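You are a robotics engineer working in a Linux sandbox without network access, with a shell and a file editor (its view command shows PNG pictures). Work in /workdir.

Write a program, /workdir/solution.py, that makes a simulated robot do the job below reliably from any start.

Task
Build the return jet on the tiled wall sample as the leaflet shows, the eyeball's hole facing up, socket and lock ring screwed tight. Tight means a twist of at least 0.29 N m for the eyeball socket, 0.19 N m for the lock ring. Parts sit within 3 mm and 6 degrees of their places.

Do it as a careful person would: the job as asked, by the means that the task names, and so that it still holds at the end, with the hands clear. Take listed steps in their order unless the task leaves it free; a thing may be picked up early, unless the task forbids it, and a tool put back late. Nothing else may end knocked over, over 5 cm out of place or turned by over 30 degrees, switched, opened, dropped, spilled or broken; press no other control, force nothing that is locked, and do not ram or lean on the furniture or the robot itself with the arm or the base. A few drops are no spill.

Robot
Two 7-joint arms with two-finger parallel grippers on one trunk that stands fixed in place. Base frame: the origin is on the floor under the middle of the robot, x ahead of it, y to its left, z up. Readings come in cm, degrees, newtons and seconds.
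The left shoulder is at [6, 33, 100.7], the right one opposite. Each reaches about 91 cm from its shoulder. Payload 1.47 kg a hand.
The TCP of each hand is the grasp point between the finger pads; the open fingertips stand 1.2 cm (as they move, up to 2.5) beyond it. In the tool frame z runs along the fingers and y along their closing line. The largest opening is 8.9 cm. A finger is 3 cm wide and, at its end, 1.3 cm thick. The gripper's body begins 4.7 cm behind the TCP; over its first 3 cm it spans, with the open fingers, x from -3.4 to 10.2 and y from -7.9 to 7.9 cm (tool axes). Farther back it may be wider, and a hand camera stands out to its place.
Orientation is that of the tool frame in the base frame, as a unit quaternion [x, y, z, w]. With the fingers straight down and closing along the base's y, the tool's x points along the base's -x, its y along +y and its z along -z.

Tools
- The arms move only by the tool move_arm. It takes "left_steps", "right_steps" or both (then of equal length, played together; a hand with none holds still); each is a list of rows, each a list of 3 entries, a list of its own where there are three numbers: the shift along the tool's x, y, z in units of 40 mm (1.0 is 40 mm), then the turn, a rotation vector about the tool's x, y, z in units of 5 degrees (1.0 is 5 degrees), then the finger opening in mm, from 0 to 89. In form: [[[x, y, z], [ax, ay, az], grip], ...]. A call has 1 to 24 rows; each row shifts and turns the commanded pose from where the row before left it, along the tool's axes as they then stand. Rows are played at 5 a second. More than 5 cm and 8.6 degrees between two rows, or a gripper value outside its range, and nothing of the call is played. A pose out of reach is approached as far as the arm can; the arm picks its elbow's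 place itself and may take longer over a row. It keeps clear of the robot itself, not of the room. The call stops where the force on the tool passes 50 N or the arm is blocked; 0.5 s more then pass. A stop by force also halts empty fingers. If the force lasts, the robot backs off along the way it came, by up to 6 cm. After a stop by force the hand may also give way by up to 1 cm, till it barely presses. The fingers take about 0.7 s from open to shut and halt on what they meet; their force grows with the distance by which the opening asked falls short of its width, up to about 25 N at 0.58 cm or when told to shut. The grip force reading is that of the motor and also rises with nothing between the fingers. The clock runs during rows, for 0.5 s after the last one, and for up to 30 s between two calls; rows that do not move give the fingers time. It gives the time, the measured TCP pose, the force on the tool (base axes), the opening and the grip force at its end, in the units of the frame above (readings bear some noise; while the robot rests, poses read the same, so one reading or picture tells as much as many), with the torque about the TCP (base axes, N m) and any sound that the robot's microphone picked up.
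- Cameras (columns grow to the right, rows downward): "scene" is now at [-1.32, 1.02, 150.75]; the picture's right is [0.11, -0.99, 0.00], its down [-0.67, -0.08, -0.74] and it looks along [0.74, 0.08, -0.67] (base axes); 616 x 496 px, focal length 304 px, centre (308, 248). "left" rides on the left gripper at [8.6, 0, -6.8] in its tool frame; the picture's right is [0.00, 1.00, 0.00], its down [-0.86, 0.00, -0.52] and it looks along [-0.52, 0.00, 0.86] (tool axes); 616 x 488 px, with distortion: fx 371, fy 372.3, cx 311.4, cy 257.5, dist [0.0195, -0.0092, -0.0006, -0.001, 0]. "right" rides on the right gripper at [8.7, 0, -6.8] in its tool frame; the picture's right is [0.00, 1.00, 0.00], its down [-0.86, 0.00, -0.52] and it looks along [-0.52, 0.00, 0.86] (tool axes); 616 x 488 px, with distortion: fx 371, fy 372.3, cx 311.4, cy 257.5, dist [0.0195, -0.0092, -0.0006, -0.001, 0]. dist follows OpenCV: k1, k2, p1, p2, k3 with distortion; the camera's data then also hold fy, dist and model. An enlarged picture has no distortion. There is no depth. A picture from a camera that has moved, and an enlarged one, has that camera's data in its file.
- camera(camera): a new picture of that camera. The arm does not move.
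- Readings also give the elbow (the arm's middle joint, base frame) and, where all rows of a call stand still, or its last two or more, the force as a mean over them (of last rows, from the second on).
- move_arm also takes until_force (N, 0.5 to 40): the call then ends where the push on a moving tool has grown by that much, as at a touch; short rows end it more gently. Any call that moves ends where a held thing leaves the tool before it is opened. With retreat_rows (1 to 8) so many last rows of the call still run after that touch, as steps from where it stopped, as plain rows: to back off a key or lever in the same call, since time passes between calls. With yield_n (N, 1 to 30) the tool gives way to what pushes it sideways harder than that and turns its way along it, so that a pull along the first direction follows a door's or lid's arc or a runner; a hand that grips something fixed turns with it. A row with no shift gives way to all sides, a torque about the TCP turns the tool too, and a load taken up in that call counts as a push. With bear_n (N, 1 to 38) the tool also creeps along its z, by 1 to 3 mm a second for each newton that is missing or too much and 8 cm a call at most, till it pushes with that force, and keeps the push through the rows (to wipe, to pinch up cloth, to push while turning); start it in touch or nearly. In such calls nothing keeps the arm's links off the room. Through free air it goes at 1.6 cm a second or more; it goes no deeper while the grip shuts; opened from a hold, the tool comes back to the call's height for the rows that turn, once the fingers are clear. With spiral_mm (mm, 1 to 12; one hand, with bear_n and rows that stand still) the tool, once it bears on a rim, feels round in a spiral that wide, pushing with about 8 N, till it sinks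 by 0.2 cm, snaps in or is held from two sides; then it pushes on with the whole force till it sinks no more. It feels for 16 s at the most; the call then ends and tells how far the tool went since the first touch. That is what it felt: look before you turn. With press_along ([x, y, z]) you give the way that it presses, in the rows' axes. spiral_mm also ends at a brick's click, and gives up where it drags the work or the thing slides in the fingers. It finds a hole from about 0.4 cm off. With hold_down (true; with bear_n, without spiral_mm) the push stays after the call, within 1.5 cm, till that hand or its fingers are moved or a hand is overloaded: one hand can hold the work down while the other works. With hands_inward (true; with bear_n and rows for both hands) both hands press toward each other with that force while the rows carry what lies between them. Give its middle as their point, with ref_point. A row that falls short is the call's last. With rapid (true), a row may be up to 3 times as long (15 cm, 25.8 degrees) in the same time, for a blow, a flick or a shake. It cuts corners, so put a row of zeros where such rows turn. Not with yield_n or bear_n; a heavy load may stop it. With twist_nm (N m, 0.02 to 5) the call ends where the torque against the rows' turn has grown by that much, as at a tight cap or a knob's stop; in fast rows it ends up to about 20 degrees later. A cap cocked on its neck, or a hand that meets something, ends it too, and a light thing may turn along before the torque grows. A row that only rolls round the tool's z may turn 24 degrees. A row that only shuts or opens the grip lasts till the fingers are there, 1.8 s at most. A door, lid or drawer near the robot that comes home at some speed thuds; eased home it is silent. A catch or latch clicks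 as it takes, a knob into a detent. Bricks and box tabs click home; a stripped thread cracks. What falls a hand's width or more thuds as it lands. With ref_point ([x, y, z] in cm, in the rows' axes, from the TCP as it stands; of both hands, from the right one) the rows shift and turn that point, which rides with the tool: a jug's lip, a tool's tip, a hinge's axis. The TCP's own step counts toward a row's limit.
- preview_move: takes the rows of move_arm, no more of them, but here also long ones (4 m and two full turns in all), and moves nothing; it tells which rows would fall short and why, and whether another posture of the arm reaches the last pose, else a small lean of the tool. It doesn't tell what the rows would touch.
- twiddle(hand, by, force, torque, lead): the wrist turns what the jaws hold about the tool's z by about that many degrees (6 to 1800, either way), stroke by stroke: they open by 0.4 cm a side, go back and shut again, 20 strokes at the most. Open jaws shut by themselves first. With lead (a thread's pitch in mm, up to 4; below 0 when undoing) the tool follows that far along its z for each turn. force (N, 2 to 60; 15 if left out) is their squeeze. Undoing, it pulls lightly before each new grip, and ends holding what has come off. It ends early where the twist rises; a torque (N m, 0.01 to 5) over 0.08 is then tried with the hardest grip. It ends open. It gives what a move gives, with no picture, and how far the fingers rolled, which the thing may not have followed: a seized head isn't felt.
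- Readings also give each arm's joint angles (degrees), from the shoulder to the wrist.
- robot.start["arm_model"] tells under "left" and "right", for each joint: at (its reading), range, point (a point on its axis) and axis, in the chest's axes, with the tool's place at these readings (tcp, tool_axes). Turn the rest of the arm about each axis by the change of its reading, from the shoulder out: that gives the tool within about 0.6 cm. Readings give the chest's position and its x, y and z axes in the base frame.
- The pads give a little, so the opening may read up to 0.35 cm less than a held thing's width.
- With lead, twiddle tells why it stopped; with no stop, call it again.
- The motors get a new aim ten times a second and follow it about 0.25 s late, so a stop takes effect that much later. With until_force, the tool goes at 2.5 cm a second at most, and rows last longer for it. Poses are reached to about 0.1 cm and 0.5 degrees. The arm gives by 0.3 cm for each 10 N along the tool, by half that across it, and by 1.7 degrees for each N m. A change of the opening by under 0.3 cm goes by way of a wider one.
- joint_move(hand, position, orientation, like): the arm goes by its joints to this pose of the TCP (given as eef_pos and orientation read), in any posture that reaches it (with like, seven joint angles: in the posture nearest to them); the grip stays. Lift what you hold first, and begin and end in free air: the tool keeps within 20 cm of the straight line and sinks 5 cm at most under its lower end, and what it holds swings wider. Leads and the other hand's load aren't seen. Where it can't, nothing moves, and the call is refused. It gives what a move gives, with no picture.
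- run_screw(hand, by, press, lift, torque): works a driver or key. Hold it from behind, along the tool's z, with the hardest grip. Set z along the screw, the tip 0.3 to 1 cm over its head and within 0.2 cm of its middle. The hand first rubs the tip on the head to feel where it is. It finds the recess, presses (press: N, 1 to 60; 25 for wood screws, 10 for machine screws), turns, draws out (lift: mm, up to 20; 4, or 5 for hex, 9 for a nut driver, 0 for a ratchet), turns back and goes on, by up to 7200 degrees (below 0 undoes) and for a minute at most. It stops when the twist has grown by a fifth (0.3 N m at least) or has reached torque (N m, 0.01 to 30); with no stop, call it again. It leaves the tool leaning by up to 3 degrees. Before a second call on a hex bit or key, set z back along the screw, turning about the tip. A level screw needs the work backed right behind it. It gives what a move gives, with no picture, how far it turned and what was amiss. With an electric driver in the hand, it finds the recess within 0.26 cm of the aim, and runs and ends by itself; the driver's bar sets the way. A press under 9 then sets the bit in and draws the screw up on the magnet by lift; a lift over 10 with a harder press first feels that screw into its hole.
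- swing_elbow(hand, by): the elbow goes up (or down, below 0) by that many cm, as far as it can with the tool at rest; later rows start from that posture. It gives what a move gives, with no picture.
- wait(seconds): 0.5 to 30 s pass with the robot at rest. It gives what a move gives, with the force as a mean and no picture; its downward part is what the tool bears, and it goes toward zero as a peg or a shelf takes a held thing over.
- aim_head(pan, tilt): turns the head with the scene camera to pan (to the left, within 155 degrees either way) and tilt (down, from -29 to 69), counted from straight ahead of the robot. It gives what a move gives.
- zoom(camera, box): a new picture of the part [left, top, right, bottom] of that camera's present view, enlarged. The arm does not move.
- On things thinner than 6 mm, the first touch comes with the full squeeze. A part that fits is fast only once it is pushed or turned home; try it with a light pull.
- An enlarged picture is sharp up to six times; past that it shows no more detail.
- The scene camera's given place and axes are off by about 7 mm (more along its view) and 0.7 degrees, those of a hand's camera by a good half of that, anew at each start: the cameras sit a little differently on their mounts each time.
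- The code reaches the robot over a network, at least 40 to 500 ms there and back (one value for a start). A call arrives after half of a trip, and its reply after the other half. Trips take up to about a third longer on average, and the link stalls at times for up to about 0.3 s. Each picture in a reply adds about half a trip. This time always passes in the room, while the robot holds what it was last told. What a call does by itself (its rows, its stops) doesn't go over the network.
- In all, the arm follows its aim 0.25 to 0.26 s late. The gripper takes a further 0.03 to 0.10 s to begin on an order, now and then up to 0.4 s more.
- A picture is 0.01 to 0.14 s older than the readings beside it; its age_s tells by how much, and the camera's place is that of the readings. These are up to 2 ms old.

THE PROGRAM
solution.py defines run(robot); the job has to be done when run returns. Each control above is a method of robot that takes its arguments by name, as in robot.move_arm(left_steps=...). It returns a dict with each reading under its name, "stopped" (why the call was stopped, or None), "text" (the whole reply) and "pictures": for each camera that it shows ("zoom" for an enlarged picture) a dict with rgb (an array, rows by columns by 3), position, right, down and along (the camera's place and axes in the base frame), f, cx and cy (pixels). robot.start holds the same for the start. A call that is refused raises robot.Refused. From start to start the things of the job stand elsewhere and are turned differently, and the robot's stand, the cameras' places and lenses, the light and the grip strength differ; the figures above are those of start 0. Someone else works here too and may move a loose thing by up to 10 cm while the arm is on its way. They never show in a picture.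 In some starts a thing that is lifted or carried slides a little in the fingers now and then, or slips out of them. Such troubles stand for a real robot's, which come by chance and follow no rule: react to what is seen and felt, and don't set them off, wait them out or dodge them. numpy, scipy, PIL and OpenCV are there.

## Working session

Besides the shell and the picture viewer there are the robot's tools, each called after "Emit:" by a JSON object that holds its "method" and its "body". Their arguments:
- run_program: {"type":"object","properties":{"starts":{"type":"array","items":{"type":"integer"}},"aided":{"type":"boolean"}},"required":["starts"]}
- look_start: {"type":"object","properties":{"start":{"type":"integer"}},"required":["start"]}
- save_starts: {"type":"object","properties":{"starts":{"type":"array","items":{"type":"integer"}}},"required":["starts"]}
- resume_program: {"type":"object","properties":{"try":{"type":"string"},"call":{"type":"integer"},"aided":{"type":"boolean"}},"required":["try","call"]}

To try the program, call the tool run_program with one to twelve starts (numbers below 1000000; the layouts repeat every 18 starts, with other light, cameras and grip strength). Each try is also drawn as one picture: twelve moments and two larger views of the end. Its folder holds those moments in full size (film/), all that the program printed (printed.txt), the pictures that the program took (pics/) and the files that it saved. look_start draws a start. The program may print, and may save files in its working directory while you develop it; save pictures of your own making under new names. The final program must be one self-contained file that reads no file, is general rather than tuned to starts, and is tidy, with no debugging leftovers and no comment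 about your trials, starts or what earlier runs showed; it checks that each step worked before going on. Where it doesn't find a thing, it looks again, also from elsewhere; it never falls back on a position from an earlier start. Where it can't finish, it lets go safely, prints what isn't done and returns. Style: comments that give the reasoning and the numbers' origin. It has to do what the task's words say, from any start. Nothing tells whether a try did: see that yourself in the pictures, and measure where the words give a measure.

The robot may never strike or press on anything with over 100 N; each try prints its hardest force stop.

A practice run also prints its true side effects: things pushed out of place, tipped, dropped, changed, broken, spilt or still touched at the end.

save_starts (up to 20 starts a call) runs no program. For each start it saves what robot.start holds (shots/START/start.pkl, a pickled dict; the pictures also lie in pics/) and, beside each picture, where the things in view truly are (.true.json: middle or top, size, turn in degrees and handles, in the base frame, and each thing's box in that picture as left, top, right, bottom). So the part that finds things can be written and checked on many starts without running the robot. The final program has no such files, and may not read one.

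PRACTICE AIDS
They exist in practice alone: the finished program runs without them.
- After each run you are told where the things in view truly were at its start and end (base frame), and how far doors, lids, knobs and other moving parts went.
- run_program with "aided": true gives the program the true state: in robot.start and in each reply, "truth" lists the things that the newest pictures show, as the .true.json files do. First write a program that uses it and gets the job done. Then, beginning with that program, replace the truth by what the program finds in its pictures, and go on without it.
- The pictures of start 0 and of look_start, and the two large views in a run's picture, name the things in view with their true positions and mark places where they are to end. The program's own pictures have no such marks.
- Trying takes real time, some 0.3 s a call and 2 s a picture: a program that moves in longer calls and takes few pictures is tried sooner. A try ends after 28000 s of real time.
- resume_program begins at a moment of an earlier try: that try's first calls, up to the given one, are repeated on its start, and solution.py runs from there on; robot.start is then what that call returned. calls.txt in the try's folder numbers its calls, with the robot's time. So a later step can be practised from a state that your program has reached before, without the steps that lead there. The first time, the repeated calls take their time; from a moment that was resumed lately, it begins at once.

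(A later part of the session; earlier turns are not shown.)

```bash
cd /workdir/dev; sed -n 232,425p p5_job.py
```

```text
            pose = shape.posed(shape.middle(pose), -pose.axis)
        # Away from the fitting, a part that is close to lying flat does, which fixes its place better.
        # Seen along its axis, a thin ring changes too little with its tilt to tell 8 degrees from none.
        close = 8 if shape is GASKET and angle(view.eye - pose.foot, UP) < 25 else 4
        if angle(pose.axis, UP) < close and apart(pose.foot, self.foot) > 4.5:
            for z in self.supports(step, pose.foot):
                if abs(pose.foot[2] - z) < 0.5:
                    return refine(view, shape, Pose(view.at_level(view.project(pose.foot), z), UP), solids, z).pose
        return pose

    def note(self, shape, pose, view):
        """Keep the part's place.  A gasket at the level of the rails shows them through its hole."""
        self.places[shape] = pose
        if shape is GASKET and abs(pose.foot[2] - self.foot[2] - RAILS) < 0.01:
            self.rest = pose.foot, line_bearing(view, pose.foot, 0, 2.2, 2)

    def identify(self, step, wide, pixel):
        """Enlarge the view round that pixel and see whether the part is there, upright or not."""
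        shape = step.shape
        levels = self.supports(step, wide.at_level(pixel, self.foot[2] + shape.height / 2))
        under = [(wide.at_level(pixel, z + shape.height / 2), z) for z in levels]
        view = self.arm.look(under[-1][0], shape.radius + 3)
        pose = self.recognise(step, view, UP, lambda axis: [shape.resting(xy, axis, z) for xy, z in under], 3.0)
        if pose is None or sum(apart(miss, pose.foot) < 1 for miss in self.misses) > 1:
            return False
        self.note(shape, pose, view)
        return True

    def survey(self, point, steps):
        """Look straight down on the bench round the point and note where those parts are.
        The fingers cover the near third of the view, so the hand stands back from the point."""
        self.use_for(point)
        arm = self.arm
        tcp = np.array([point[0] - 7, point[1], self.foot[2] + 24])
        self.travel(tcp, arm.pitched(tcp, 0, 33))
        wide = arm.look()
        arm.wood = wood_tones(wide)
        for step in steps:
            level = self.foot[2] + BENCH + step.shape.height / 2
            # The fitting's mouth is as black as the gasket; later, the jet has all the other colours.
            found = spots(wide, step.shape, arm.wood, level, self.foot, 4.9 if FACE_RING in self.fitted else 2.6)
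            # The leaflet's drawings have neither wood nor tiles round them.
            pixels = [pixel for pixel, on_wood in found
                      if on_wood or self.off_sample(wide.at_level(pixel, self.foot[2])) < 2]
            # What has dropped into the fitting does not stand out by its colour.
            if apart(point, self.foot) < 12:
                pixels.append(wide.project(self.foot + UP * (step.lands + step.shape.height / 2)))
            any(self.identify(step, wide, pixel) for pixel in pixels)

    def search(self, step, near):
        """Survey the bench from one place after another, beginning near that point."""
        here = self.foot + np.clip(near - self.foot, [-4, -28, 0], [10, 28, 0])
        grid = [self.foot + [x, y, 0] for x in (-4, 10) for y in (-28, -14, 0, 14, 28)]
        for point in [here, *sorted(grid, key=lambda p: apart(p, here))]:
            self.survey(point, [step])
            if step.shape in self.places:
                return
        raise Lost(f"the {step.shape.name} is not to be seen")

    # ------------------------------------------------------------ taking a part

    def on_rails(self, pose):
        return self.rest is not None and np.linalg.norm(pose.foot - self.rest[0]) < 1.2

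    def grip_at(self, step, pose, tool):
        """The TCP that puts the pads on the part's band.  A leant finger has one corner lower,
        so it takes the part nearer to that corner, which may come right down to the support."""
        sine = abs(tool[2, 0])
        aside = max(1.5 - 0.18 / max(sine, 1e-6), 0) * np.sign(tool[2, 0]) * tool[:, 0]
        tip = pose.foot + pose.axis * step.band + tool[:, 2] * step.bite + aside
        if not self.on_rails(pose):
            tip[2] = max(tip[2], step.shape.lowest(pose) + 1.5 * sine)
        return tip - tool[:, 2] * tip_depth(2 * step.shape.radius)

    def choose_grip(self, step, pose):
        """(TCP, tool, room) of the grip that has room round the hand and is most nearly along the part's axis."""
        arm, grips = self.arm, []
        for roll, pitch in product([arm.roll, *range(-150, 151, 10)], range(0, 71, 10)):
            tool = arm.pitched(pose.foot, roll, pitch)
            closing = tool[:, 1] - pose.axis * (tool[:, 1] @ pose.axis)
            # The gasket overhangs its rails at the sides only.
            if angle(tool[:, 1], closing) > 8 or self.on_rails(pose) and abs(tool[:, 1] @ heading(self.rest[1])) > 0.2:
                continue
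            tool = rot(swing(tool[:, 1], closing)) @ tool
            tcp = self.grip_at(step, pose, tool)
            if arm.reaches(tcp, tool):
                room = self.room(tcp, tool, step, pose)
                skew = angle(-tool[:, 2], UP if step.shape is EYEBALL else pose.axis)
                # A skew grip may need a second one, so it is worth a few mm of room to avoid it.
                cost = skew + 10 * (skew > 3) + 0.02 * (abs(roll - arm.roll) + abs(roll)) - 40 * min(room, 1.2)
                grips.append((cost, tcp, tool, room))
        if not grips:
            raise Lost(f"the {step.shape.name} is out of reach")
        return min(grips, key=lambda grip: grip[0])[1:]

    def approach(self, step):
        """Hover over the part with open fingers and see exactly where it is."""
        shape = step.shape
        if shape not in self.places:
            self.search(step, self.arm.tcp)
        self.use_for(self.places[shape].foot)
        arm, pose = self.arm, self.places.pop(shape)
        tcp, tool, _ = self.choose_grip(step, pose)
        arm.opening = opening_for(step)
        self.travel(tcp + UP * (headroom(step, pose) + 3), tool)
        middle = shape.middle(pose)
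        view = arm.look(middle, 7 if apart(middle, self.foot) < 3 else shape.radius + 2)
        expected, pose = pose, self.recognise(step, view, pose.axis, lambda axis: [shape.posed(middle, axis)], 1.5)
        if pose is None:
            self.misses.append(expected.foot)
            raise Trouble(f"the {shape.name} is not where it was")
        self.note(shape, pose, view)
        if apart(shape.middle(pose), self.foot) < 3:
            self.sight_fitting(view, (shape, pose))
        return pose

    def reach_round(self, step, pose, tcp, tool):
        """Bring the open fingers down either side of the part."""
        arm, clear = self.arm, headroom(step, pose)
        self.travel(tcp + UP * (clear + 3), tool)
        arm.go(tcp + UP * (clear + 0.4), tool, within=0.1, wary=True)
        if arm.feel(tcp) and arm.tcp[2] > tcp[2] + 0.3:
            raise Trouble(f"a finger comes down on something at the {step.shape.name}")

    def grasp(self, step, pose):
        arm = self.arm
        arm.grip(0)
        del self.places[step.shape]
        if not self.has_width_of(step):
            raise Trouble(f"the fingers close to {arm.gap} cm on the {step.shape.name}")
        self.held = Pose((pose.foot - arm.tcp) @ arm.tool, pose.axis @ arm.tool)
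        self.misses.clear()

    def has_width_of(self, step):
        """The pads give by up to 0.35 cm, and the flutes are about 0.1 deep."""
        return -0.5 < self.arm.gap - 2 * step.shape.radius < 0.3

    def pick(self, step, pose):
        arm, shape = self.arm, step.shape
        tcp, tool, room = self.choose_grip(step, pose)
        if room < -0.5:
            raise Trouble(f"there is no room to take the {shape.name}")
        self.reach_round(step, pose, tcp, tool)
        self.grasp(step, pose)
        try:
            arm.go(arm.tcp + UP * max(self.foot[2] + RIM + 1 - shape.lowest(pose), 2.5), wary=True)
        except Trouble:
            self.let_go(step, pose)     # it is caught, and would take the sample along
            raise
        self.see_held(step)

    # ------------------------------------------------------------ carrying and placing

    def carried(self):
        return Pose(self.arm.tcp + self.arm.tool @ self.held.foot, self.arm.tool @ self.held.axis)

    def see_held(self, step, view=None):
        """Measure how the part sits in the fingers now.  It can slide, and swivel between the pads."""
        arm, shape, last = self.arm, step.shape, self.carried()
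        view = view or arm.look(shape.middle(last), shape.radius + 2)
        found = fit(view, shape, [last], 1.0)
        if found.match < step.match + 0.15:
            swivelled = [shape.posed(shape.middle(last) + arm.tool[:, 2] * out, rot(arm.tool[:, 1] * by) @ last.axis)
                         for by in range(-45, 46, 9) for out in (0, 0.6)]
            found = max(found, fit(view, shape, swivelled, 1.5), key=lambda f: f.match)
        if found.match < step.match - 0.1:
            raise Trouble(f"the {shape.name} is not seen in the hand")
        self.held = Pose((found.pose.foot - arm.tcp) @ arm.tool, found.pose.axis @ arm.tool)

    def holding(self, step, level, roll):
        """(TCP, tool) that hold the part upright over the fitting with its foot at that level.
        The eyeball goes in whichever way it is held and is set upright afterwards."""
        tool = self.arm.attitude(self.foot, roll)
        if step.shape is not EYEBALL:
            tool = tool @ rot(swing(self.held.axis, -UP))
        return self.foot + UP * (level + step.shape.height / 2) - tool @ step.shape.middle(self.held), tool

    def carry(self, step, point):
        """Take the part over that point.  It stays low, so that it would not fall far, and rises
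        only to pass the fitting, 9.5 cm from whose axis the fingers and any part are clear of it."""
        arm, shape = self.arm, step.shape
        middle = shape.middle(self.carried())
        out = (middle - self.foot) * [1, 1, 0]
        gate = self.foot + unit(out) * min(np.linalg.norm(out), 9.5)
        top = max(solid.highest(pose) for solid, pose in self.solids())
        high = middle[2] + max(top + 1.3 - shape.lowest(self.carried()), 0)
        for xy, z in ((gate, middle[2]), (gate, high), (point, high)):
            target = np.array([*xy[:2], z])
            if np.linalg.norm(target - shape.middle(self.carried())) > 0.5:
                tool = arm.attitude(target, *arm.angles(arm.tcp, arm.tool))
                arm.go(target - tool @ shape.middle(self.held), tool, step=1.5)

    def let_go(self, step, pose):
        self.arm.grip(opening_for(step))
```

```bash
cd /workdir/dev; cat p4_arm.py p3_find.py; cat dbg.py; cat ed.py
```

```text
# ---------------------------------------------------------------- one arm with its camera

DOWN = np.diag([-1.0, 1.0, -1.0])       # fingers straight down, closing along the base's y
WIDEST = 8.9


class Arm:
    """Moves are straight lines.  An attitude is a roll (0: the camera points away from the
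    shoulder) and a lean (a rotation vector); keeping the roll inside ROLLS keeps the last
    joint, which stops at 175 degrees, from swinging the elbow out."""

    ROLLS = 160

    def __init__(self, robot, name):
        self.robot, self.name, self.reply = robot, name, robot.start
        self.side = 1 if name == "left" else -1
        self.shoulder = np.add(robot.start["chest position"], robot.start["arm_model"][name]["point"][0])
        self.home = self.shoulder + [40, 0, 5]      # parked clear of the bench and the other arm
        self.opening = WIDEST
        self.failed = []                            # (TCP, tool) that the arm did not get to
        self.mount, self.wood = np.zeros(6), WOOD
        self.lens = robot.start["pictures"][name]
        camera = View(self.lens)
        self.camera = (camera.eye - self.tcp) @ self.tool, self.tool.T @ camera.axes

    @property
    def tcp(self):
        return np.array(self.reply[self.name + "_eef_pos"], float)

    @property
    def tool(self):
        return Rotation.from_quat(self.reply[self.name + "_orientation"]).as_matrix()

    @property
    def gap(self):
        return self.reply[self.name + "_finger_gap"]

    @property
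    def roll(self):
        return self.angles(self.tcp, self.tool)[0]

    def call(self, control, **arguments):
        try:
            self.reply = getattr(self.robot, control)(**arguments)
        except self.robot.Refused as refusal:
            raise Trouble(f"{control} is refused: {refusal}") from refusal
        return self.reply["stopped"]

    def attitude(self, point, roll, lean=(0, 0, 0)):
        return rot(lean) @ rot(UP * (bearing(point - self.shoulder) + 180 - roll)) @ DOWN

    def angles(self, point, tool):
        lean = swing(-UP, tool[:, 2])
        return wrap(bearing(point - self.shoulder) - bearing((rot(-lean) @ tool)[:, 0])), lean

    def pitched(self, point, roll, pitch):
        """The attitude leant about the closing line; a pitch over 0 raises the camera's side."""
        return self.attitude(point, roll, pitch * heading(bearing(point - self.shoulder) - roll - 90))

    def wrist(self, tcp, tool):
        """From the arm model: the wrist lies 24.7 behind the TCP and 7.6 toward the shoulder."""
        back = self.shoulder - tcp
        return tcp - 24.7 * tool[:, 2] + 7.6 * unit(back - tool[:, 2] * (back @ tool[:, 2]))

    def reaches(self, tcp, tool):
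        """The stretched arm spans 64.9 from shoulder to wrist, of which 1 is kept in reserve."""
        return (np.linalg.norm(self.wrist(tcp, tool) - self.shoulder) < 63.9
                and abs(self.angles(tcp, tool)[0]) <= self.ROLLS
                and not any(apart(tcp, p) < 6 and np.linalg.norm(rotvec(tool.T @ a)) < 18 for p, a in self.failed))

    def play(self, poses, **options):
        """Go through the (tcp, tool) poses, one row each.  Returns why it stopped, or None."""
        poses = [(self.tcp, self.tool), *poses]
        rows = [[((q - p) @ a / 4).tolist(), (rotvec(a.T @ b) / 5).tolist(), 10 * self.opening]
                for (p, a), (q, b) in zip(poses, poses[1:])]
        for first in range(0, len(rows), 24):
            if self.call("move_arm", **{self.name + "_steps": rows[first:first + 24]}, **options):
                break
        return self.reply["stopped"]

    def line(self, tcp, tool, step):
        """Poses on the way from here to there, at most step cm and 8 degrees apart."""
        start = self.tcp
        (roll, lean), (new_roll, new_lean) = self.angles(start, self.tool), self.angles(tcp, tool)
        joint = -self.side * self.reply[self.name + "_joint angles"][6]
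        roll = joint + wrap(roll - joint)
        turn = (abs(new_roll - roll) + np.linalg.norm(new_lean - lean)
                + 2 * abs(wrap(bearing(tcp - self.shoulder) - bearing(start - self.shoulder))))
        count = int(max(np.linalg.norm(tcp - start) / step, turn / 8)) + 1
        shares = np.arange(1, count + 1) / count
        points = start + np.outer(shares, tcp - start)
        return [(p, self.attitude(p, roll + s * (new_roll - roll), lean + s * (new_lean - lean)))
                for p, s in zip(points, shares)]

    def go(self, tcp, tool=None, step=4.0, within=0.6, wary=False):
        """A move through free air; a wary one is slow and ends at a touch of 8 N.
        The joints stick by about 1 mm, so a fine move is repeated."""
        tool = self.tool if tool is None else tool
        for _ in range(4):
            stopped = self.play(self.line(tcp, tool, step), **({"until_force": 8} if wary else {}))
            miss, turn = np.linalg.norm(self.tcp - tcp), np.linalg.norm(rotvec(self.tool.T @ tool))
            if stopped or miss < within and turn < 0.4 + 3 * within:
                break
        short = not stopped and (miss > within + 0.5 or turn > 5)
        if (short or "blocked" in (stopped or "")) and angle(tool[:, 2], -UP) > 15:
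            self.failed.append((tcp, tool))
        if short:
            raise Short(f"the {self.name} hand does not get to {np.round(tcp, 1)}")
        if stopped:
            raise Trouble("a move " + stopped.split(";")[0])

    def feel(self, tcp, force=3.0, step=0.25):
        """Move slowly toward tcp until something is touched.  Returns whether it was."""
        return bool(self.play(self.line(tcp, self.tool, step), until_force=force))

    def grip(self, opening):
        self.opening = opening
        self.play([(self.tcp, self.tool)])

    def unwind(self, tcp):
        """Go by the joints to the plain elbow-up posture, which keeps the elbow off the walls."""
        self.call("joint_move", hand=self.name, position=tcp.tolist(),
                  orientation=Rotation.from_matrix(self.attitude(tcp, 0)).as_quat().tolist(),
                  like=[-self.side * bearing(tcp - self.shoulder), 25, 0, 95, 0, 60, 0])

    def raise_elbow(self):
        """Moves with a leant hand can leave the elbow far out to the side, where the wall is."""
        if self.side * (self.reply[self.name + "_elbow"][1] - self.shoulder[1]) > 10:
            self.call("swing_elbow", hand=self.name, by=15)

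    def look(self, point=None, radius=None):
        """The camera's whole view without distortion, or the part within radius of point, enlarged."""
        size = np.array(self.lens["rgb"].shape[1::-1])
        corner, span = np.zeros(2), size
        if point is not None:
            place, axes = self.camera
            q = ((point - self.tcp) @ self.tool - place) @ axes
            depth = max(q[2], 5.0)
            span = size * np.clip(2 * radius * self.lens["f"] / depth / size[1], 1 / 6, 1)
            pixel = self.lens["f"] * q[:2] / depth + [self.lens["cx"], self.lens["cy"]]
            corner = np.clip(pixel - span / 2, 0, size - span)
        reply = self.robot.zoom(camera=self.name, box=[int(c) for c in (*corner, *(corner + span))])
        return View(reply["pictures"]["zoom"], self.mount, (self.tcp, self.tool, self.gap))


# ---------------------------------------------------------------- finding things by colour

def tones(rgb):
    """Logarithms of green, red / green and blue / green; the 6 damps the grain in the dark."""
    red, green, blue = np.moveaxis(np.log(np.asarray(rgb, np.float32) + 6), -1, 0)
    return np.stack([green, red - green, blue - green], axis=-1)


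WOOD = np.array([4.9, 0.2, -0.35])      # the bench's tones in average light


def wood_tones(view):
    """The bench's own tones in this picture, which give the light and the camera's colour cast."""
    all_tones = tones(view.smooth[::4, ::4]).reshape(-1, 3)
    warm = (abs(all_tones - WOOD) < [0.9, 0.15, 0.2]).all(axis=1)
    return np.median(all_tones[warm], axis=0) if warm.mean() > 0.1 else WOOD


def has_colour(colour, rgb, wood):
    """Against the wood, (red, blue) is about (-0.14, 0.25) for white, grey and black, (-0.43, 0.82)
    for the navy rings and (-0.6, 0.45) for the tiles; black is a third as bright as the wood."""
    light, red, blue = np.moveaxis(tones(rgb) - wood, -1, 0)
    if colour == "wood":
        return (blue < 0.14) & (red > -0.1)
    if colour == "navy":
        return (blue > 0.5) & (blue + red > 0.15)
    if colour == "tiles":
        return (red < -0.35) & (blue > 0.2) & (blue + red < 0.15)
    darkest, brightest = {"black": (-9, -0.5), "grey": (-1.2, 0.3), "white": (-0.6, 9)}[colour]
    return (0.14 < blue) & (blue < 0.5) & (-0.35 < red) & (red < -0.04) & (darkest < light) & (light < brightest)


def spots(view, shape, wood, level, jet, jet_radius):
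    """Up to four patches of the part's colour and size, best first: (pixel, whether wood is round it).
    The circle round the point jet is left out, since what is there may have the same colour."""
    radius = shape.radius * view.scale(view.at_level(view.centre, level))
    span = np.arange(-int(1.4 * radius), int(1.4 * radius) + 1)
    distance = np.hypot(*np.meshgrid(span, span)) / radius
    disc, around = distance < 1, (distance > 1.1) & (distance < 1.4)
    counted = np.ones(view.rgb.shape[:2], np.float32)
    cv2.circle(counted, tuple(int(c) for c in view.project(jet)), int(jet_radius * view.scale(jet)), 0, -1)

    def share(colour, area):
        kernel = area / area.sum()
        return (cv2.filter2D(has_colour(colour, view.smooth, wood) * counted, -1, kernel)
                / np.maximum(cv2.filter2D(counted, -1, kernel), 0.6))

    score, wooden = share(shape.colour, disc) - share(shape.colour, around), share("wood", around)
    found = []
    while len(found) < 4 and score.max() > 0.22:
        row, column = np.unravel_index(score.argmax(), score.shape)
        cv2.circle(score, (int(column), int(row)), int(2 * radius), 0, -1)
        if view.sees(view.at_level((column, row), level)[None])[0]:
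            found.append(((column, row), wooden[row, column] > 0.3))
    return found


def tile_patch(view):
    """The middle of the tiles; their 19.2 cm square gives the distance.  None if they are not seen."""
    # The median takes out the blue lettering on the sample's front; the closing bridges the grout.
    mask = cv2.medianBlur(has_colour("tiles", view.rgb, WOOD).astype(np.uint8), 5)
    mask = cv2.morphologyEx(mask, cv2.MORPH_CLOSE, np.ones((5, 5), np.uint8))
    patches = cv2.findContours(mask, cv2.RETR_EXTERNAL, cv2.CHAIN_APPROX_SIMPLE)[0]
    for patch in sorted(patches, key=cv2.contourArea, reverse=True)[:2]:
        corners = np.array([view.at_level(pixel, view.eye[2] - 70)[:2] for pixel in patch[:, 0]], np.float32)
        middle, sides, _ = cv2.minAreaRect(corners)
        if cv2.contourArea(patch) > 600 and min(sides) > 0.8 * max(sides):
            return view.eye + (np.array([*middle, view.eye[2] - 70]) - view.eye) * 19.2 / np.mean(sides)
    return None


def line_bearing(view, centre, inner, outer, fold):
    """Bearing of the straight lines on a level ring round centre: fold 2 if parallel, 4 if a grid."""
    x, y = np.meshgrid(*[np.arange(-outer, outer, 0.08)] * 2)
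    points = centre + np.stack([x, y, 0 * x], axis=-1)
    along_y, along_x = np.gradient(view.sample(view.project(points))[..., 0])
    use = (np.hypot(x, y) >= inner) & (np.hypot(x, y) < outer) & view.sees(points.reshape(-1, 3)).reshape(x.shape)
    slopes = (along_x + 1j * along_y)[use]
    return float(np.degrees(np.angle(np.sum(abs(slopes) ** 2 * np.exp(1j * fold * np.angle(slopes))))) / fold + 90)


# ======== development wrapper
import time as _time
np.set_printoptions(suppress=True,precision=2,linewidth=220)
_LOG=open('log.txt','w')
_S=dict(n=0,t=0,truth={},k=0)
def _log(*a):
    print('%4d %6.1f'%(_S['n'],_S['t']),*a,file=_LOG,flush=True)
class _Proxy:
    def __init__(s,r): s._r=r; s.start=r.start; s.Refused=r.Refused
    def __getattr__(s,n):
        f=getattr(s._r,n)
        def g(**k):
            _S['n']+=1
            r=f(**k); _S['t']=r.get('time',_S['t'])
            if 'truth' in r and r.get('pictures'): _S['truth']={t['name']:t for t in r['truth']}
            e=r.get('right_elbow')
            if e and (e[1]<-43 and abs(e[1]-_S.get('e',0))>2 or n=='swing_elbow'): _S['e']=e[1]; _log('    elbow',n,e,r['right_joint angles'])
            if r.get('stopped'): _log('    stop',n,r['stopped'][:110])
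            if n=='twiddle': _log('    twiddle',k['by'],k['torque'],'rolled',r.get('fingers rolled'),r[k['hand']+'_eef_pos'])
            return r
        return g
def _tr(shape):
    t=_S['truth'].get(shape.name)
    return '' if not t else 'TRUE %s z%s tilt %s'%(t['centre'],t['foot_top_z'],t['tilt'])
def _ps(shape,p): return 'mid %s foot z %.2f tilt %.1f'%(shape.middle(p),p.foot[2],angle(p.axis,UP))
_fit0=fits
def fits(view,shape,guesses,*a,**k):
    F=_fit0(view,shape,guesses,*a,**k); f=max(F,key=lambda f:f.match)
    if f.match>0.45: _log('      fit',shape.name,'n%d %.2f'%(len(guesses),f.match),_ps(shape,f.pose),_tr(shape))
    else: _log('      low',shape.name,'n%d %.2f'%(len(guesses),f.match))
    return F
def _wrap(name):
    f=getattr(Job,name)
    def g(self,*a,**k):
        a0=getattr(getattr(a[0],'shape',None),'name','') if a and isinstance(a[0],Step) else ''
        if name not in ('choose_grip','see_held','reach_round','start_thread'): _log(name,a0,self.arm.name)
        r=f(self,*a,**k); A=self.arm
        if name=='choose_grip':
            ro,le=A.angles(r[0],r[1]); _log('    grip',r[0],'roll %.0f lean %.1f room %.2f'%(ro,np.linalg.norm(le),r[2]))
        if name=='see_held': _log('    held',self.held.foot,'skew %.1f gap %.2f'%(angle(self.held.axis,-UP),A.gap))
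        if name=='reach_round': _log('    reached',A.tcp-a[2])
        if name=='start_thread': _log('   ',name,self.carried().foot-self.foot,A.reply[A.name+'_wrist_force'])
        if name=='calibrate': _log('    mount',A.mount,'foot',self.foot,'square %.0f'%self.square)
        return r
    setattr(Job,name,g)
for _n in 'find_fitting calibrate survey search approach choose_grip reach_round pick see_held set_down insert nudge press_gasket wipe_upright start_thread screw recover'.split():
    if hasattr(Job,_n): _wrap(_n)
import pickle as _pk
_inst=Job.install
def _install(self,step):
    _pk.dump(dict(n=_S['n'],arm=self.arm.name,foot=self.foot,square=self.square,rest=self.rest,places={k.name:tuple(v) for k,v in self.places.items()},
        fitted={k.name:v for k,v in self.fitted.items()},arms=[(a.mount,a.wood,a.opening) for a in self.arms]),open('state%d.pkl'%STEPS.index(step),'wb'))
    _log('=== install',step.shape.name); _inst(self,step)
Job.install=_install
def _load(robot,path):
    S0=_pk.load(open('/workdir/shots/%d/start.pkl'%(int(path.split('_start')[1].split('/')[0])%18),'rb'))
    robot.start=dict(robot.wait(seconds=0.5)); robot.start.setdefault('arm_model',S0['arm_model'])
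    robot.start['pictures']={n:robot.camera(camera=n)['pictures'][n] for n in ('left','right')}
    D=_pk.load(open(path,'rb')); N={p.name:p for p in PARTS}; j=Job(robot)
    j.foot,j.square,j.rest=D['foot'],D['square'],D['rest']; j.places={N[k]:Pose(*v) for k,v in D['places'].items()}; j.fitted={N[k]:v for k,v in D['fitted'].items()}
    for a,(m,w,o) in zip(j.arms,D['arms']): a.mount,a.wood,a.opening=m,w,o
    j.arm=[a for a in j.arms if a.name==D['arm']][0]; return j
_init=Trouble.__init__
def _ti(self,*a): _log('!! TROUBLE',*a); _init(self,*a)
Trouble.__init__=_ti
_run=run
_lg=Job.let_go
def _let(self,step,pose): _log('    letgo',step.shape.middle(self.carried())-self.foot-UP*step.shape.height/2); _lg(self,step,pose)
Job.let_go=_let
def run(robot):
    t=_time.process_time(); P=_Proxy(robot); _run(P); P.aim_head(pan=0,tilt=45); P.camera(camera='scene')
    _log('FINAL',' | '.join(_tr(p)[5:] for p in PARTS)); _log('END cpu %.0f'%(_time.process_time()-t))
class F:
    def __init__(s,p): s.p=p; s.s=open(p).read()
    def rep(s,a,b):
        assert s.s.count(a)==1,(s.s.count(a),a); s.s=s.s.replace(a,b); return s
    def between(s,a,b,new):
        i=s.s.index(a); j=s.s.index(b,i) if b else len(s.s); s.s=s.s[:i]+new+s.s[j:]; return s
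    def __enter__(s): return s
    def __exit__(s,t,*a):
        if t is None: open(s.p,'w').write(s.s)
```

```bash
cd /workdir/dev; cat p1_head.py p2_see.py
```

```text
"""Build the return jet: gasket, face ring, socket, eyeball, lock ring, in the leaflet's order.

Every part is a body of revolution, so each is found by fitting its turned outline to the
edges in an enlarged picture.  Lengths are in cm, angles in degrees, all in the base frame.
"""
from collections import namedtuple
from contextlib import suppress
from itertools import dropwhile, product, repeat

import cv2
import numpy as np
from scipy.optimize import least_squares
from scipy.spatial.transform import Rotation

UP = np.array([0.0, 0.0, 1.0])


class Trouble(Exception):
    """A step did not work and is worth another try; the text says what was seen or felt."""


class Short(Trouble):
    """The arm fell short of a pose."""


class Lost(Exception):
    """The job cannot be finished."""


# ---------------------------------------------------------------- geometry

def unit(v):
    v = np.asarray(v, float)
    return v / np.maximum(np.linalg.norm(v, axis=-1, keepdims=True), 1e-12)


def rot(vector):
    return Rotation.from_rotvec(np.asarray(vector, float), degrees=True).as_matrix()


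def rotvec(matrix):
    return Rotation.from_matrix(matrix).as_rotvec(degrees=True)


def angle(a, b):
    return float(np.degrees(np.arccos(np.clip(unit(a) @ unit(b), -1, 1))))


def swing(a, b):
    """Rotation vector of the shortest turn that takes direction a to b."""
    normal = np.cross(a, b)
    if np.linalg.norm(normal) < 1e-9:
        normal = np.cross(a, [0.6, 0.8, 0.0])
    return unit(normal) * angle(a, b)


def heading(degrees):
    return np.array([np.cos(np.radians(degrees)), np.sin(np.radians(degrees)), 0.0])


def bearing(v):
    return float(np.degrees(np.arctan2(v[1], v[0])))


def wrap(degrees):
    return (degrees + 180) % 360 - 180


def apart(a, b):
    """Horizontal distance."""
    return float(np.hypot(a[0] - b[0], a[1] - b[1]))


# Where a part is: the middle of its underside, and the direction of its top.
Pose = namedtuple("Pose", "foot axis")


class Shape:
    """A body of revolution, given by its section as (radius, height) corners, anticlockwise.

    A corner with a third entry of 0 is rounded, fluted or threaded: a clean line only from the side.
    """

    CELL = 0.02

    def __init__(self, name, colour, section):
        self.name, self.colour = name, colour
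        self.section = np.array([corner[:2] for corner in section], float)
        self.sharp = np.array([len(corner) == 2 for corner in section])
        self.radius, self.height = self.section.max(axis=0)
        self.low = self.section[:, 1].min()
        cells = np.round((self.section - [0, self.low]) / self.CELL).astype(np.int32) + 4
        solid = np.zeros(cells.max(axis=0)[::-1] + 5, np.uint8)
        cv2.fillPoly(solid, [cells], 1)
        # Shrunk a little, so that a point on the surface does not hide itself.
        self.solid = cv2.erode(solid, np.ones((3, 3), np.uint8)).astype(bool)

    def middle(self, pose):
        return pose.foot + pose.axis * self.height / 2

    def posed(self, middle, axis):
        return Pose(np.asarray(middle, float) - axis * self.height / 2, axis)

    def depth(self, axis):
        """How far the lowest point lies under the foot."""
        side = np.hypot(axis[0], axis[1])
        return float(np.max(self.section[:, 0] * side - self.section[:, 1] * axis[2]))

    def lowest(self, pose):
        return pose.foot[2] - self.depth(pose.axis)

    def highest(self, pose):
        return pose.foot[2] + self.depth(-pose.axis)

    def resting(self, xy, axis, level):
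        """The pose with its middle over xy and its lowest point at that level."""
        return self.posed([xy[0], xy[1], level + self.depth(axis) + axis[2] * self.height / 2], axis)

    def hides(self, pose, points, eye):
        """Which of the points this body hides from the eye."""
        rays = unit(eye - points)
        nearest = np.einsum("ij,ij->i", self.middle(pose) - points, rays)
        span = np.hypot(self.radius, self.height)
        steps = np.maximum(nearest - span, 0.1)[:, None] + np.arange(0, 2 * span, 0.12)
        q = (points - pose.foot)[:, None] + rays[:, None] * steps[..., None]
        z = q @ pose.axis
        r = np.sqrt(np.maximum((q * q).sum(axis=-1) - z * z, 0))
        rows = np.clip((z - self.low) / self.CELL + 4.5, 0, self.solid.shape[0] - 1).astype(int)
        columns = np.clip(r / self.CELL + 4.5, 0, self.solid.shape[1] - 1).astype(int)
        return self.solid[rows, columns].any(axis=1)

    def outline(self, pose, eye, spacing):
        """Points and tangents of the circles and silhouettes that face the eye."""
        frame = rot(swing(UP, pose.axis))
        ex, ey, ez = (eye - pose.foot) @ frame
        points, tangents = [], []
        for r, z in self.section[self.sharp | (abs(ez - self.height / 2) < 0.6 * np.hypot(ex, ey))]:
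            phi = np.linspace(0, 2 * np.pi, int(2 * np.pi * r / spacing), endpoint=False)
            points.append(np.c_[r * np.cos(phi), r * np.sin(phi), z + 0 * phi])
            tangents.append(np.c_[-np.sin(phi), np.cos(phi), 0 * phi])
        for a, b in zip(self.section, np.roll(self.section, -1, axis=0)):
            dr, dz = unit(b - a)
            if dz < 0.2:
                continue
            # An outer cone is seen edge-on where its normal stands square to the line of sight.
            cosine = (dz * a[0] + dr * (ez - a[1])) / (dz * max(np.hypot(ex, ey), 1e-6))
            if abs(cosine) < 1:
                count = max(1, round(np.linalg.norm(b - a) / spacing))
                r, z = (a + np.outer((np.arange(count) + 0.5) / count, b - a)).T
                for phi in np.arctan2(ey, ex) + np.arccos(cosine) * np.array([-1, 1]):
                    points.append(np.c_[r * np.cos(phi), r * np.sin(phi), z])
                    tangents.append(np.tile([dr * np.cos(phi), dr * np.sin(phi), dz], (count, 1)))
        return np.vstack(points) @ frame.T + pose.foot, np.vstack(tangents) @ frame.T

    def skin(self, pose):
        """Points spread over the surface, for checking its colour."""
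        ends = np.roll(self.section, -1, axis=0)
        wide = np.linalg.norm(ends - self.section, axis=1) > 0.3
        r, z = ((self.section + ends) / 2)[wide].T[:, :, None]
        phi = np.radians(np.arange(0, 360, 20))
        local = np.stack([r * np.cos(phi), r * np.sin(phi), z + 0 * phi], axis=-1).reshape(-1, 3)
        return local @ rot(swing(UP, pose.axis)).T + pose.foot


class Ball(Shape):
    """The eyeball: a sphere with a bore, flattened alike at both ends."""

    def __init__(self, name, colour, radius, height, bore):
        limit = np.arcsin(height / 2 / radius)
        arc = [(radius * np.cos(a), height / 2 + radius * np.sin(a), 0) for a in np.linspace(-limit, limit, 9)]
        super().__init__(name, colour, [(bore, 0), arc[0][:2], *arc[1:-1], arc[-1][:2], (bore, height)])

    def outline(self, pose, eye, spacing):
        points, tangents = super().outline(pose, eye, spacing)
        middle = self.middle(pose)
        flats = abs((points - middle) @ pose.axis) > self.height / 2 - 1e-6
        # A sphere's silhouette is a circle, slightly nearer to the eye than its middle.
        share = self.radius / np.linalg.norm(eye - middle)
        frame = rot(swing(UP, eye - middle))
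        phi = np.linspace(0, 2 * np.pi, int(2 * np.pi * self.radius / spacing), endpoint=False)
        side = np.sqrt(1 - share ** 2)
        rim = self.radius * np.c_[side * np.cos(phi), side * np.sin(phi), share + 0 * phi] @ frame.T
        along = np.c_[-np.sin(phi), np.cos(phi), 0 * phi] @ frame.T
        there = abs(rim @ pose.axis) < self.height / 2
        return np.vstack([points[flats], middle + rim[there]]), np.vstack([tangents[flats], along[there]])


# Sections measured in close-ups from several sides.  The fitting's foot is the floor of its recess.
FITTING = Shape("wall fitting", "white", [
    (2.42, -0.5, 0), (4.8, -0.5, 0), (4.8, 0.7), (4.57, 0.7), (4.29, 0.38), (4.29, 0, 0), (2.54, 0), (2.42, -0.13)])
GASKET = Shape("rubber gasket", "black", [(2.58, 0), (4.18, 0), (4.18, 0.32), (2.58, 0.32)])
FACE_RING = Shape("face ring", "navy", [(2.49, 0), (4.19, 0), (4.19, 0.71), (3.8, 1.02), (2.68, 1.02), (2.49, 0.81)])
SOCKET = Shape("eyeball socket", "white", [
    (1.21, 0), (2.13, 0, 0), (2.31, 0.28), (2.28, 2.43, 0), (2.85, 2.43, 0), (2.85, 3.5, 0), (2.33, 3.5, 0),
    (2.38, 4.24), (2.28, 4.38), (2.01, 4.38), (2.01, 4.11), (1.21, 2.99)])
EYEBALL = Ball("jet eyeball", "grey", radius=1.9, height=2.9, bore=0.89)
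LOCK_RING = Shape("lock ring", "navy", [
    (2.43, 0), (2.83, 0), (2.85, 1.4), (2.6, 2.2), (1.71, 2.2), (1.71, 1.9, 0), (2.43, 1.5, 0)])
PARTS = (GASKET, FACE_RING, SOCKET, EYEBALL, LOCK_RING)


# ---------------------------------------------------------------- pictures and outline fitting

def tip_depth(gap):
    """How far the fingertips stand beyond the TCP: each swings on a 5.5 cm link (checked by touch)."""
    return np.sqrt(5.5 ** 2 - (gap / 2 - 0.9) ** 2) - 2.98


class View:
    """One picture with its camera.  mount corrects the camera's stated place: a shift and a turn
    in its own axes.  hand is (TCP, tool axes, opening) where fingers reach into the picture."""

    def __init__(self, picture, mount=np.zeros(6), hand=None):
        self.rgb = np.asarray(picture["rgb"])
        self.size = np.array(self.rgb.shape[1::-1])
        self.f = picture["f"]
        self.centre = np.array([picture["cx"], picture["cy"]]) - 0.5
        self.stated = (np.asarray(picture["position"], float),
                       np.array([picture[k] for k in ("right", "down", "along")], float).T)
        self.hand = hand
        self.smooth = cv2.GaussianBlur(self.rgb.astype(np.float32), (0, 0), 1.0)
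        self.remount(mount)

    def remount(self, mount):
        place, axes = self.stated
        self.eye, self.axes = place + axes @ mount[:3], axes @ rot(mount[3:])

    def project(self, points):
        q = (points - self.eye) @ self.axes
        return self.centre + self.f * q[..., :2] / np.maximum(q[..., 2:], 1e-3)

    def ray(self, pixel):
        return unit(self.axes @ np.append((np.asarray(pixel) - self.centre) / self.f, 1))

    def at_level(self, pixel, z):
        ray = self.ray(pixel)
        return self.eye + ray * (z - self.eye[2]) / ray[2]

    def scale(self, point):
        """Pixels to the cm at that point."""
        return self.f / max((point - self.eye) @ self.axes[:, 2], 1.0)

    def sample(self, pixels):
        pixels = pixels.astype(np.float32)
        return cv2.remap(self.smooth, pixels[..., 0], pixels[..., 1], cv2.INTER_LINEAR,
                         borderMode=cv2.BORDER_REPLICATE)

    def sees(self, points, solids=()):
        """Which points are in the frame, behind neither a finger nor one of the (shape, pose) solids."""
        pixels = self.project(points)
        seen = ((pixels > 3) & (pixels < self.size - 4)).all(axis=1)
        if self.hand is not None:
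            tcp, tool, gap = self.hand
            start, way = (points - tcp) @ tool, (self.eye - points) @ tool + 1e-9
            for side in (-1, 1):
                for length, thickness in ((0.0, 1.4), (3.0, 3.5)):
                    a = (np.array([-1.6, side * (gap / 2 - 0.05), -6]) - start) / way
                    b = (np.array([1.6, side * (gap / 2 + thickness), tip_depth(gap) + 0.1 - length]) - start) / way
                    seen &= np.minimum(a, b).max(axis=1) > np.minimum(np.maximum(a, b).min(axis=1), 1)
        for shape, pose in solids:
            if seen.any():
                seen[seen] = ~shape.hides(pose, points[seen], self.eye)
        return seen

    def outline(self, shape, pose, others=(), spacing=0.22):
        """The visible outline: points in space, their pixels, and unit normals in the picture."""
        points, tangents = shape.outline(pose, self.eye, spacing)
        seen = self.sees(points, [(shape, pose), *others])
        points, tangents = points[seen], tangents[seen]
        pixels = self.project(points)
        along = unit(self.project(points + 0.01 * tangents) - pixels)
        return points, pixels, along[:, ::-1] * [1, -1]

    def skin(self, shape, pose, others=()):
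        """Pixels spread over the visible surface."""
        points = shape.skin(pose)
        return self.project(points[self.sees(points, [(shape, pose), *others])])

    def edges(self, pixels, normals, reach):
        """For each pixel, the offset to the best edge across it within reach, and that edge's
        contrast in grey levels per pixel, less any contrast that runs the other way."""
        offsets = np.arange(-np.ceil(reach) - 1, np.ceil(reach) + 1.1, 0.5)
        line = pixels[:, None] + normals[:, None] * offsets[:, None]
        aside = normals[:, None, ::-1] * [1, -1]
        before, after = self.sample(line - aside), self.sample(line + aside)
        colours = (before + after) / 2
        slope = np.linalg.norm(colours[:, 2:] - colours[:, :-2], axis=-1)
        a, b, c, offsets = slope[:, :-2], slope[:, 1:-1], slope[:, 2:], offsets[2:-2]
        contrast = np.where((b >= a) & (b >= c), b - np.linalg.norm(after - before, axis=-1)[:, 2:-2] / 2, 0)
        best = np.arange(len(pixels)), (np.sqrt(contrast.clip(0)) * np.exp(-(offsets / reach) ** 2)).argmax(axis=1)
        between = 0.25 * (a - c)[best] / np.minimum((a - 2 * b + c)[best], -1e-6)
        return offsets[best[1]] + between.clip(-0.25, 0.25), contrast[best]

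    def edge_maps(self, shrink):
        """Edge strength across each of 12 directions in the shrunk picture, saturating at 1."""
        small = cv2.resize(self.smooth, None, fx=shrink, fy=shrink, interpolation=cv2.INTER_AREA)
        gx, gy = (cv2.Sobel(small, cv2.CV_32F, *d, scale=1 / 8) for d in ((1, 0), (0, 1)))
        across = [np.linalg.norm(gx * np.cos(a) + gy * np.sin(a), axis=-1) for a in np.arange(12) * np.pi / 12]
        clean = [np.maximum(across[k] - 2 * across[(k + 6) % 12], 0) for k in range(12)]
        return [cv2.GaussianBlur((m / (m + 5)).astype(np.float32), (0, 0), 0.8) for m in clean]


# match is the share of the visible outline that lies on an edge in the picture.  merit also counts
# its length: a pose that explains more edges is better, such as the face ring with its chamfers up.
Fit = namedtuple("Fit", "pose match merit", defaults=(0.0, 0.0))
FAINT = 1.5     # grey levels per pixel; weaker edges are not told from the cameras' grain


def refine(view, shape, pose, others=(), level=None):
    """Pull the outline onto the nearest edges.  With level, the part stays upright at that height."""
    free = [0, 1] if level is not None else [0, 1, 2, 3, 4]
    scale = view.scale(shape.middle(pose))
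    for reach in (0.16, 0.12, 0.08, 0.06, 0.04, 0.04):
        reach = max(reach * scale, 2.0)
        points, pixels, normals = view.outline(shape, pose, others)
        if len(points) < 25:
            return Fit(pose)
        offsets, contrast = view.edges(pixels, normals, reach)
        middle, frame = shape.middle(pose), rot(swing(UP, pose.axis))
        motions = [*np.eye(3), *(np.cross(frame[:, k], points - middle) * np.pi / 180 for k in (0, 1))]
        slopes = np.stack([((view.project(points + 0.01 * motions[k]) - pixels) * normals).sum(axis=1) * 100
                           for k in free], axis=1)
        step = np.zeros(5)
        for _ in range(5):
            weight = np.clip(contrast / (4 * FAINT), 0, 1) / (1 + (3 * (slopes @ step[free] - offsets) / reach) ** 2)
            damping = np.diag(np.array([1, 1, 1, 0.01, 0.01])[free])
            step[free] = np.linalg.solve((slopes.T * weight) @ slopes + damping, (slopes.T * weight) @ offsets)
        pose = shape.posed(middle + step[:3], rot(frame[:, :2] @ step[3:]) @ pose.axis)
    on_edge = (contrast > FAINT) & (abs(slopes @ step[free] - offsets) < max(0.03 * scale, 1.0))
    return Fit(pose, float(on_edge.mean()), float(np.sum(on_edge - 0.4)))


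def leanings(axis, *tilts):
    """The axis leant by each of the tilts, all round, some 25 degrees apart and six ways at least."""
    frame = rot(swing(UP, axis))
    return [frame @ rot(heading(way) * tilt) @ UP for tilt in tilts
            for way in np.linspace(0, 360, max(6, round(15 * np.sin(np.radians(tilt)))), endpoint=False)]


def fits(view, shape, guesses, slack, others=(), upright=False, coloured=None):
    """Slide each guessed pose up to slack cm over the picture, then refine the best few.
    coloured marks the pixels that have the part's colour, which tells it from clutter."""
    scale = view.scale(shape.middle(guesses[0]))
    shrink = min(1.0, 13 / scale)
    border = int(slack * scale * shrink) + 2
    maps = [np.pad(m, border) for m in view.edge_maps(shrink)]
    if coloured is not None:
        coloured = np.pad(cv2.resize(np.float32(coloured), None, fx=shrink, fy=shrink), border)

    def slide(guess, reach):
        margin = int(reach * scale * shrink) + 1

        def sum_round(pixels, images):
            corners = np.round((pixels + 0.5) * shrink - 0.5).astype(int) + border - margin
            return sum(image[v:v + 2 * margin + 1, u:u + 2 * margin + 1] for (u, v), image in zip(corners, images))

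        _, pixels, normals = view.outline(shape, guess, others, spacing=0.35)
        if len(pixels) < 15:
            return 0.0, guess
        bins = np.round(np.arctan2(normals[:, 1], normals[:, 0]) * 12 / np.pi).astype(int) % 12
        total = sum_round(pixels, [maps[k] for k in bins]) / (len(pixels) + 20)
        if coloured is not None:
            skin = view.skin(shape, guess, others)
            total *= 0.1 + sum_round(skin, repeat(coloured)) / (len(skin) + 2)
        v, u = np.unravel_index(total.argmax(), total.shape)
        middle = shape.middle(guess)
        pixel = view.project(middle) + (np.array([u, v]) - margin) / shrink
        if upright or reach > 1.5:
            middle = view.at_level(pixel, middle[2])
        else:
            middle = view.eye + view.ray(pixel) * np.linalg.norm(middle - view.eye)
        return total.max(), shape.posed(middle, guess.axis)

    def climb(pose):
        """Guesses from all round are up to 17 degrees off, too far for refining: close in first."""
        for tilt in (12, 8, 4):
            middle = shape.middle(pose)
            near = [shape.posed(middle, axis) for axis in (pose.axis, *leanings(pose.axis, tilt))]
            near += [Pose(pose.foot + (middle - view.eye) * tilt * k / 300, pose.axis) for k in (-1, 1)]
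            pose = max((slide(guess, min(slack, 0.6)) for guess in near), key=lambda entry: entry[0])[1]
        return pose

    ranked = [pose for _, pose in sorted((slide(guess, slack) for guess in guesses), key=lambda entry: -entry[0])]
    best = map(climb, ranked[:6]) if len(ranked) > 30 else ranked[:3]
    return [refine(view, shape, pose, others, pose.foot[2] if upright else None) for pose in best]


def fit(*arguments, **options):
    return max(fits(*arguments, **options), key=lambda found: found.match)


def sighting(view, pose):
    """The fitting's clear edges in a view: (view, points on the fitting, their pixels, normals)."""
    points, pixels, normals = view.outline(FITTING, pose)
    offsets, contrast = view.edges(pixels, normals, 2.0)
    good = contrast > 2 * FAINT
    local = (points - pose.foot) @ rot(swing(UP, pose.axis))
    return view, local[good], (pixels + normals * offsets[:, None])[good], normals[good]


def calibrate(sightings, foot, felt):
    """Camera mount and the fitting's foot that agree with all sightings of it.

    The hand is turned and leant between them, which tells a shift of the camera from a shift of
    the fitting.  felt says that the foot's height is known by touch.  Returns the mount, the foot
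    and the median distance of outline from edge.
    """
    def misses(x):
        out = []
        for view, local, edges, normals in sightings:
            view.remount(x[:6])
            out.append(((view.project(local + x[6:]) - edges) * normals).sum(axis=1) / view.scale(foot))
        return np.concatenate(out)

    def errors(x):
        # The arm's own error of about 0.03 cm is common to the some 300 edges of a view, so each
        # counts as if good to 0.3; the mounts are said to be off by about 0.4 cm and degrees.
        return np.r_[misses(x) / 0.3, x[:6] / 0.4, (x[8] - foot[2]) / (0.01 if felt else 10)]

    x = least_squares(errors, np.r_[np.zeros(6), foot]).x
    return x[:6], x[6:], float(np.median(abs(misses(x))))
```

```bash
cd /workdir/dev; sed -n 422,445p p5_job.py; cat t14.py; cat x4.py; cat sum.sh; ls /workdir; ls /workdir/runs 2>/dev/null | tail -20
```

```text
                arm.go(target - tool @ shape.middle(self.held), tool, step=1.5)

    def let_go(self, step, pose):
        self.arm.grip(opening_for(step))
        self.held, self.places[step.shape] = None, pose

    def set_down(self, step):
        """Put the part on a corner of the tiles, as near to upright as the hand can turn it,
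        to take it again more squarely."""
        arm, shape, ways = self.arm, step.shape, []
        corners = [self.foot + 9.5 * heading(self.square + 45 + 90 * k) + UP * TILES for k in range(4)]
        corners = sorted(corners, key=lambda corner: apart(corner, arm.shoulder))[:2]
        self.carry(step, corners[0])
        self.see_held(step)
        for (rank, corner), roll, pitch in product(enumerate(corners), range(-150, 151, 15), range(-70, 71, 5)):
            tool = arm.pitched(corner, roll, pitch)
            axis = tool @ self.held.axis
            # Let go at a slant, the part tips over its lowest edge; it is to land on the spot.
            tipping = shape.radius * (1 - max(axis[2], 0)) + shape.height / 2 * np.hypot(*axis[:2])
            pose = shape.resting(corner + unit(axis * [1, 1, 0]) * tipping, axis, corner[2])
            cost = angle(axis, UP) + 5 * rank + 0.02 * abs(roll - arm.roll)
            ways.append((cost, pose.foot - tool @ self.held.foot, tool, pose, corner))
        for _, tcp, tool, pose, corner in sorted(ways, key=lambda way: way[0]):
            if (self.off_sample(pose.foot + unit(pose.axis * [1, 1, 0]) * shape.radius * pose.axis[2]) < -0.3
exec(open('/workdir/dev/off.py').read())
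from pic import pic
import re
rng=np.random.default_rng(0); cases=[]
for d in sorted(glob.glob('/workdir/runs/036_*')):
    run=d.split('/')[-1]
    L=[l for l in open(d+'/log.txt') if 'fit wall fitting n3' in l]
    for l in L[:3]:
        m=np.array(re.search(r'mid \[([^]]*)\]',l).group(1).split(),float); v=load(pic(run,int(l.split()[0])))
        ref=fit(v,FITTING,[FITTING.posed(m+UP*z,UP) for z in (-.4,0,.4)],0.8); ref=fit(v,FITTING,[Pose(ref.pose.foot+UP*z,UP) for z in (-.4,0,.4)],0.8)
        for k in range(3): cases.append((v,ref,ref.pose.foot+heading(rng.uniform(0,360))*1.5+UP*rng.uniform(-.7,.7)))
def A(v,g): return fit(v,FITTING,[Pose(g+UP*z,UP) for z in (-.6,0,.6)],2.0)
def B(v,g): return fit(v,FITTING,[Pose(g+UP*z,UP) for z in np.arange(-1.6,1.7,.4)],2.0)
def C(v,g):
    f=B(v,g); return max(f,fit(v,FITTING,[Pose(f.pose.foot+UP*z,UP) for z in np.arange(-1.2,1.3,.4)],1.6),key=lambda f:f.match)
def D(v,g): return fit(v,FITTING,[Pose(g+[x,y,z],UP) for x in (-1,0,1) for y in (-1,0,1) for z in (-.6,0,.6)],0.9)
for F_ in (A,B,C,D):
    t=time.time(); r=np.array([F_(v,g).match for v,ref,g in cases]); print(F_.__name__,len(r),(r<0.8).sum(),np.sort(r)[:6].round(2),'%.2fs'%((time.time()-t)/len(r)))
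print(min(c[1].match for c in cases))
# the ball is let in tilted and accepted so, to try the final check
_hold=Job.holding
def _h(self,step,level,roll):
    if step.shape is EYEBALL:
        tool=self.arm.pitched(self.foot,0,_T)
        return self.foot + UP * (level + step.shape.height / 2) - tool @ step.shape.middle(self.held), tool
    return _hold(self,step,level,roll)
Job.holding=_h
_ri=Job.roll_to_insert
Job.roll_to_insert=lambda s,st: 0 if st.shape is EYEBALL else _ri(s,st)
class _Skip(Exception): pass
_w=Job.wipe_upright
def _wi(self,step,pose):
    if LOCK_RING not in self.fitted: raise _Skip
    _w(self,step,pose)
Job.wipe_upright=_wi
_i2=Job.install
def _in(self,step):
    try: _i2(self,step)
    except _Skip: del self.places[EYEBALL]; self.fitted[EYEBALL]=step.seat; _log('#### SKIPPED')
Job.install=_in
_run4=run
def run(robot):
    global _T
    _T=20 if robot.start['left_eef_pos'][0]>44 else 11
    _run4(robot)
#!/bin/bash
for d in /workdir/runs/$1_*; do echo "${d##*/} tilts $(grep FINAL $d/log.txt | grep -o 'tilt [0-9]*' | awk '{printf "%s ",$2}')| $(grep '    twiddle [0-9-]' $d/log.txt | awk '{printf "%d@%s/%d ", $4,$5,$7}')| $(for k in set_down nudge press_gasket wipe_upright; do printf "%s " $(grep -c " $k" $d/log.txt); done)"; done
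__pycache__
dev
mont.py
pics
runs
shots
solution.py
start0
tmp
035_start57
035_start58
035_start59
035_start60
035_start61
035_start62
035_start63
035_start64
036_start33333
036_start424242
036_start500002
036_start65
036_start66
036_start67
036_start68
036_start69
036_start70
036_start71
036_start71234
036_start8128
```

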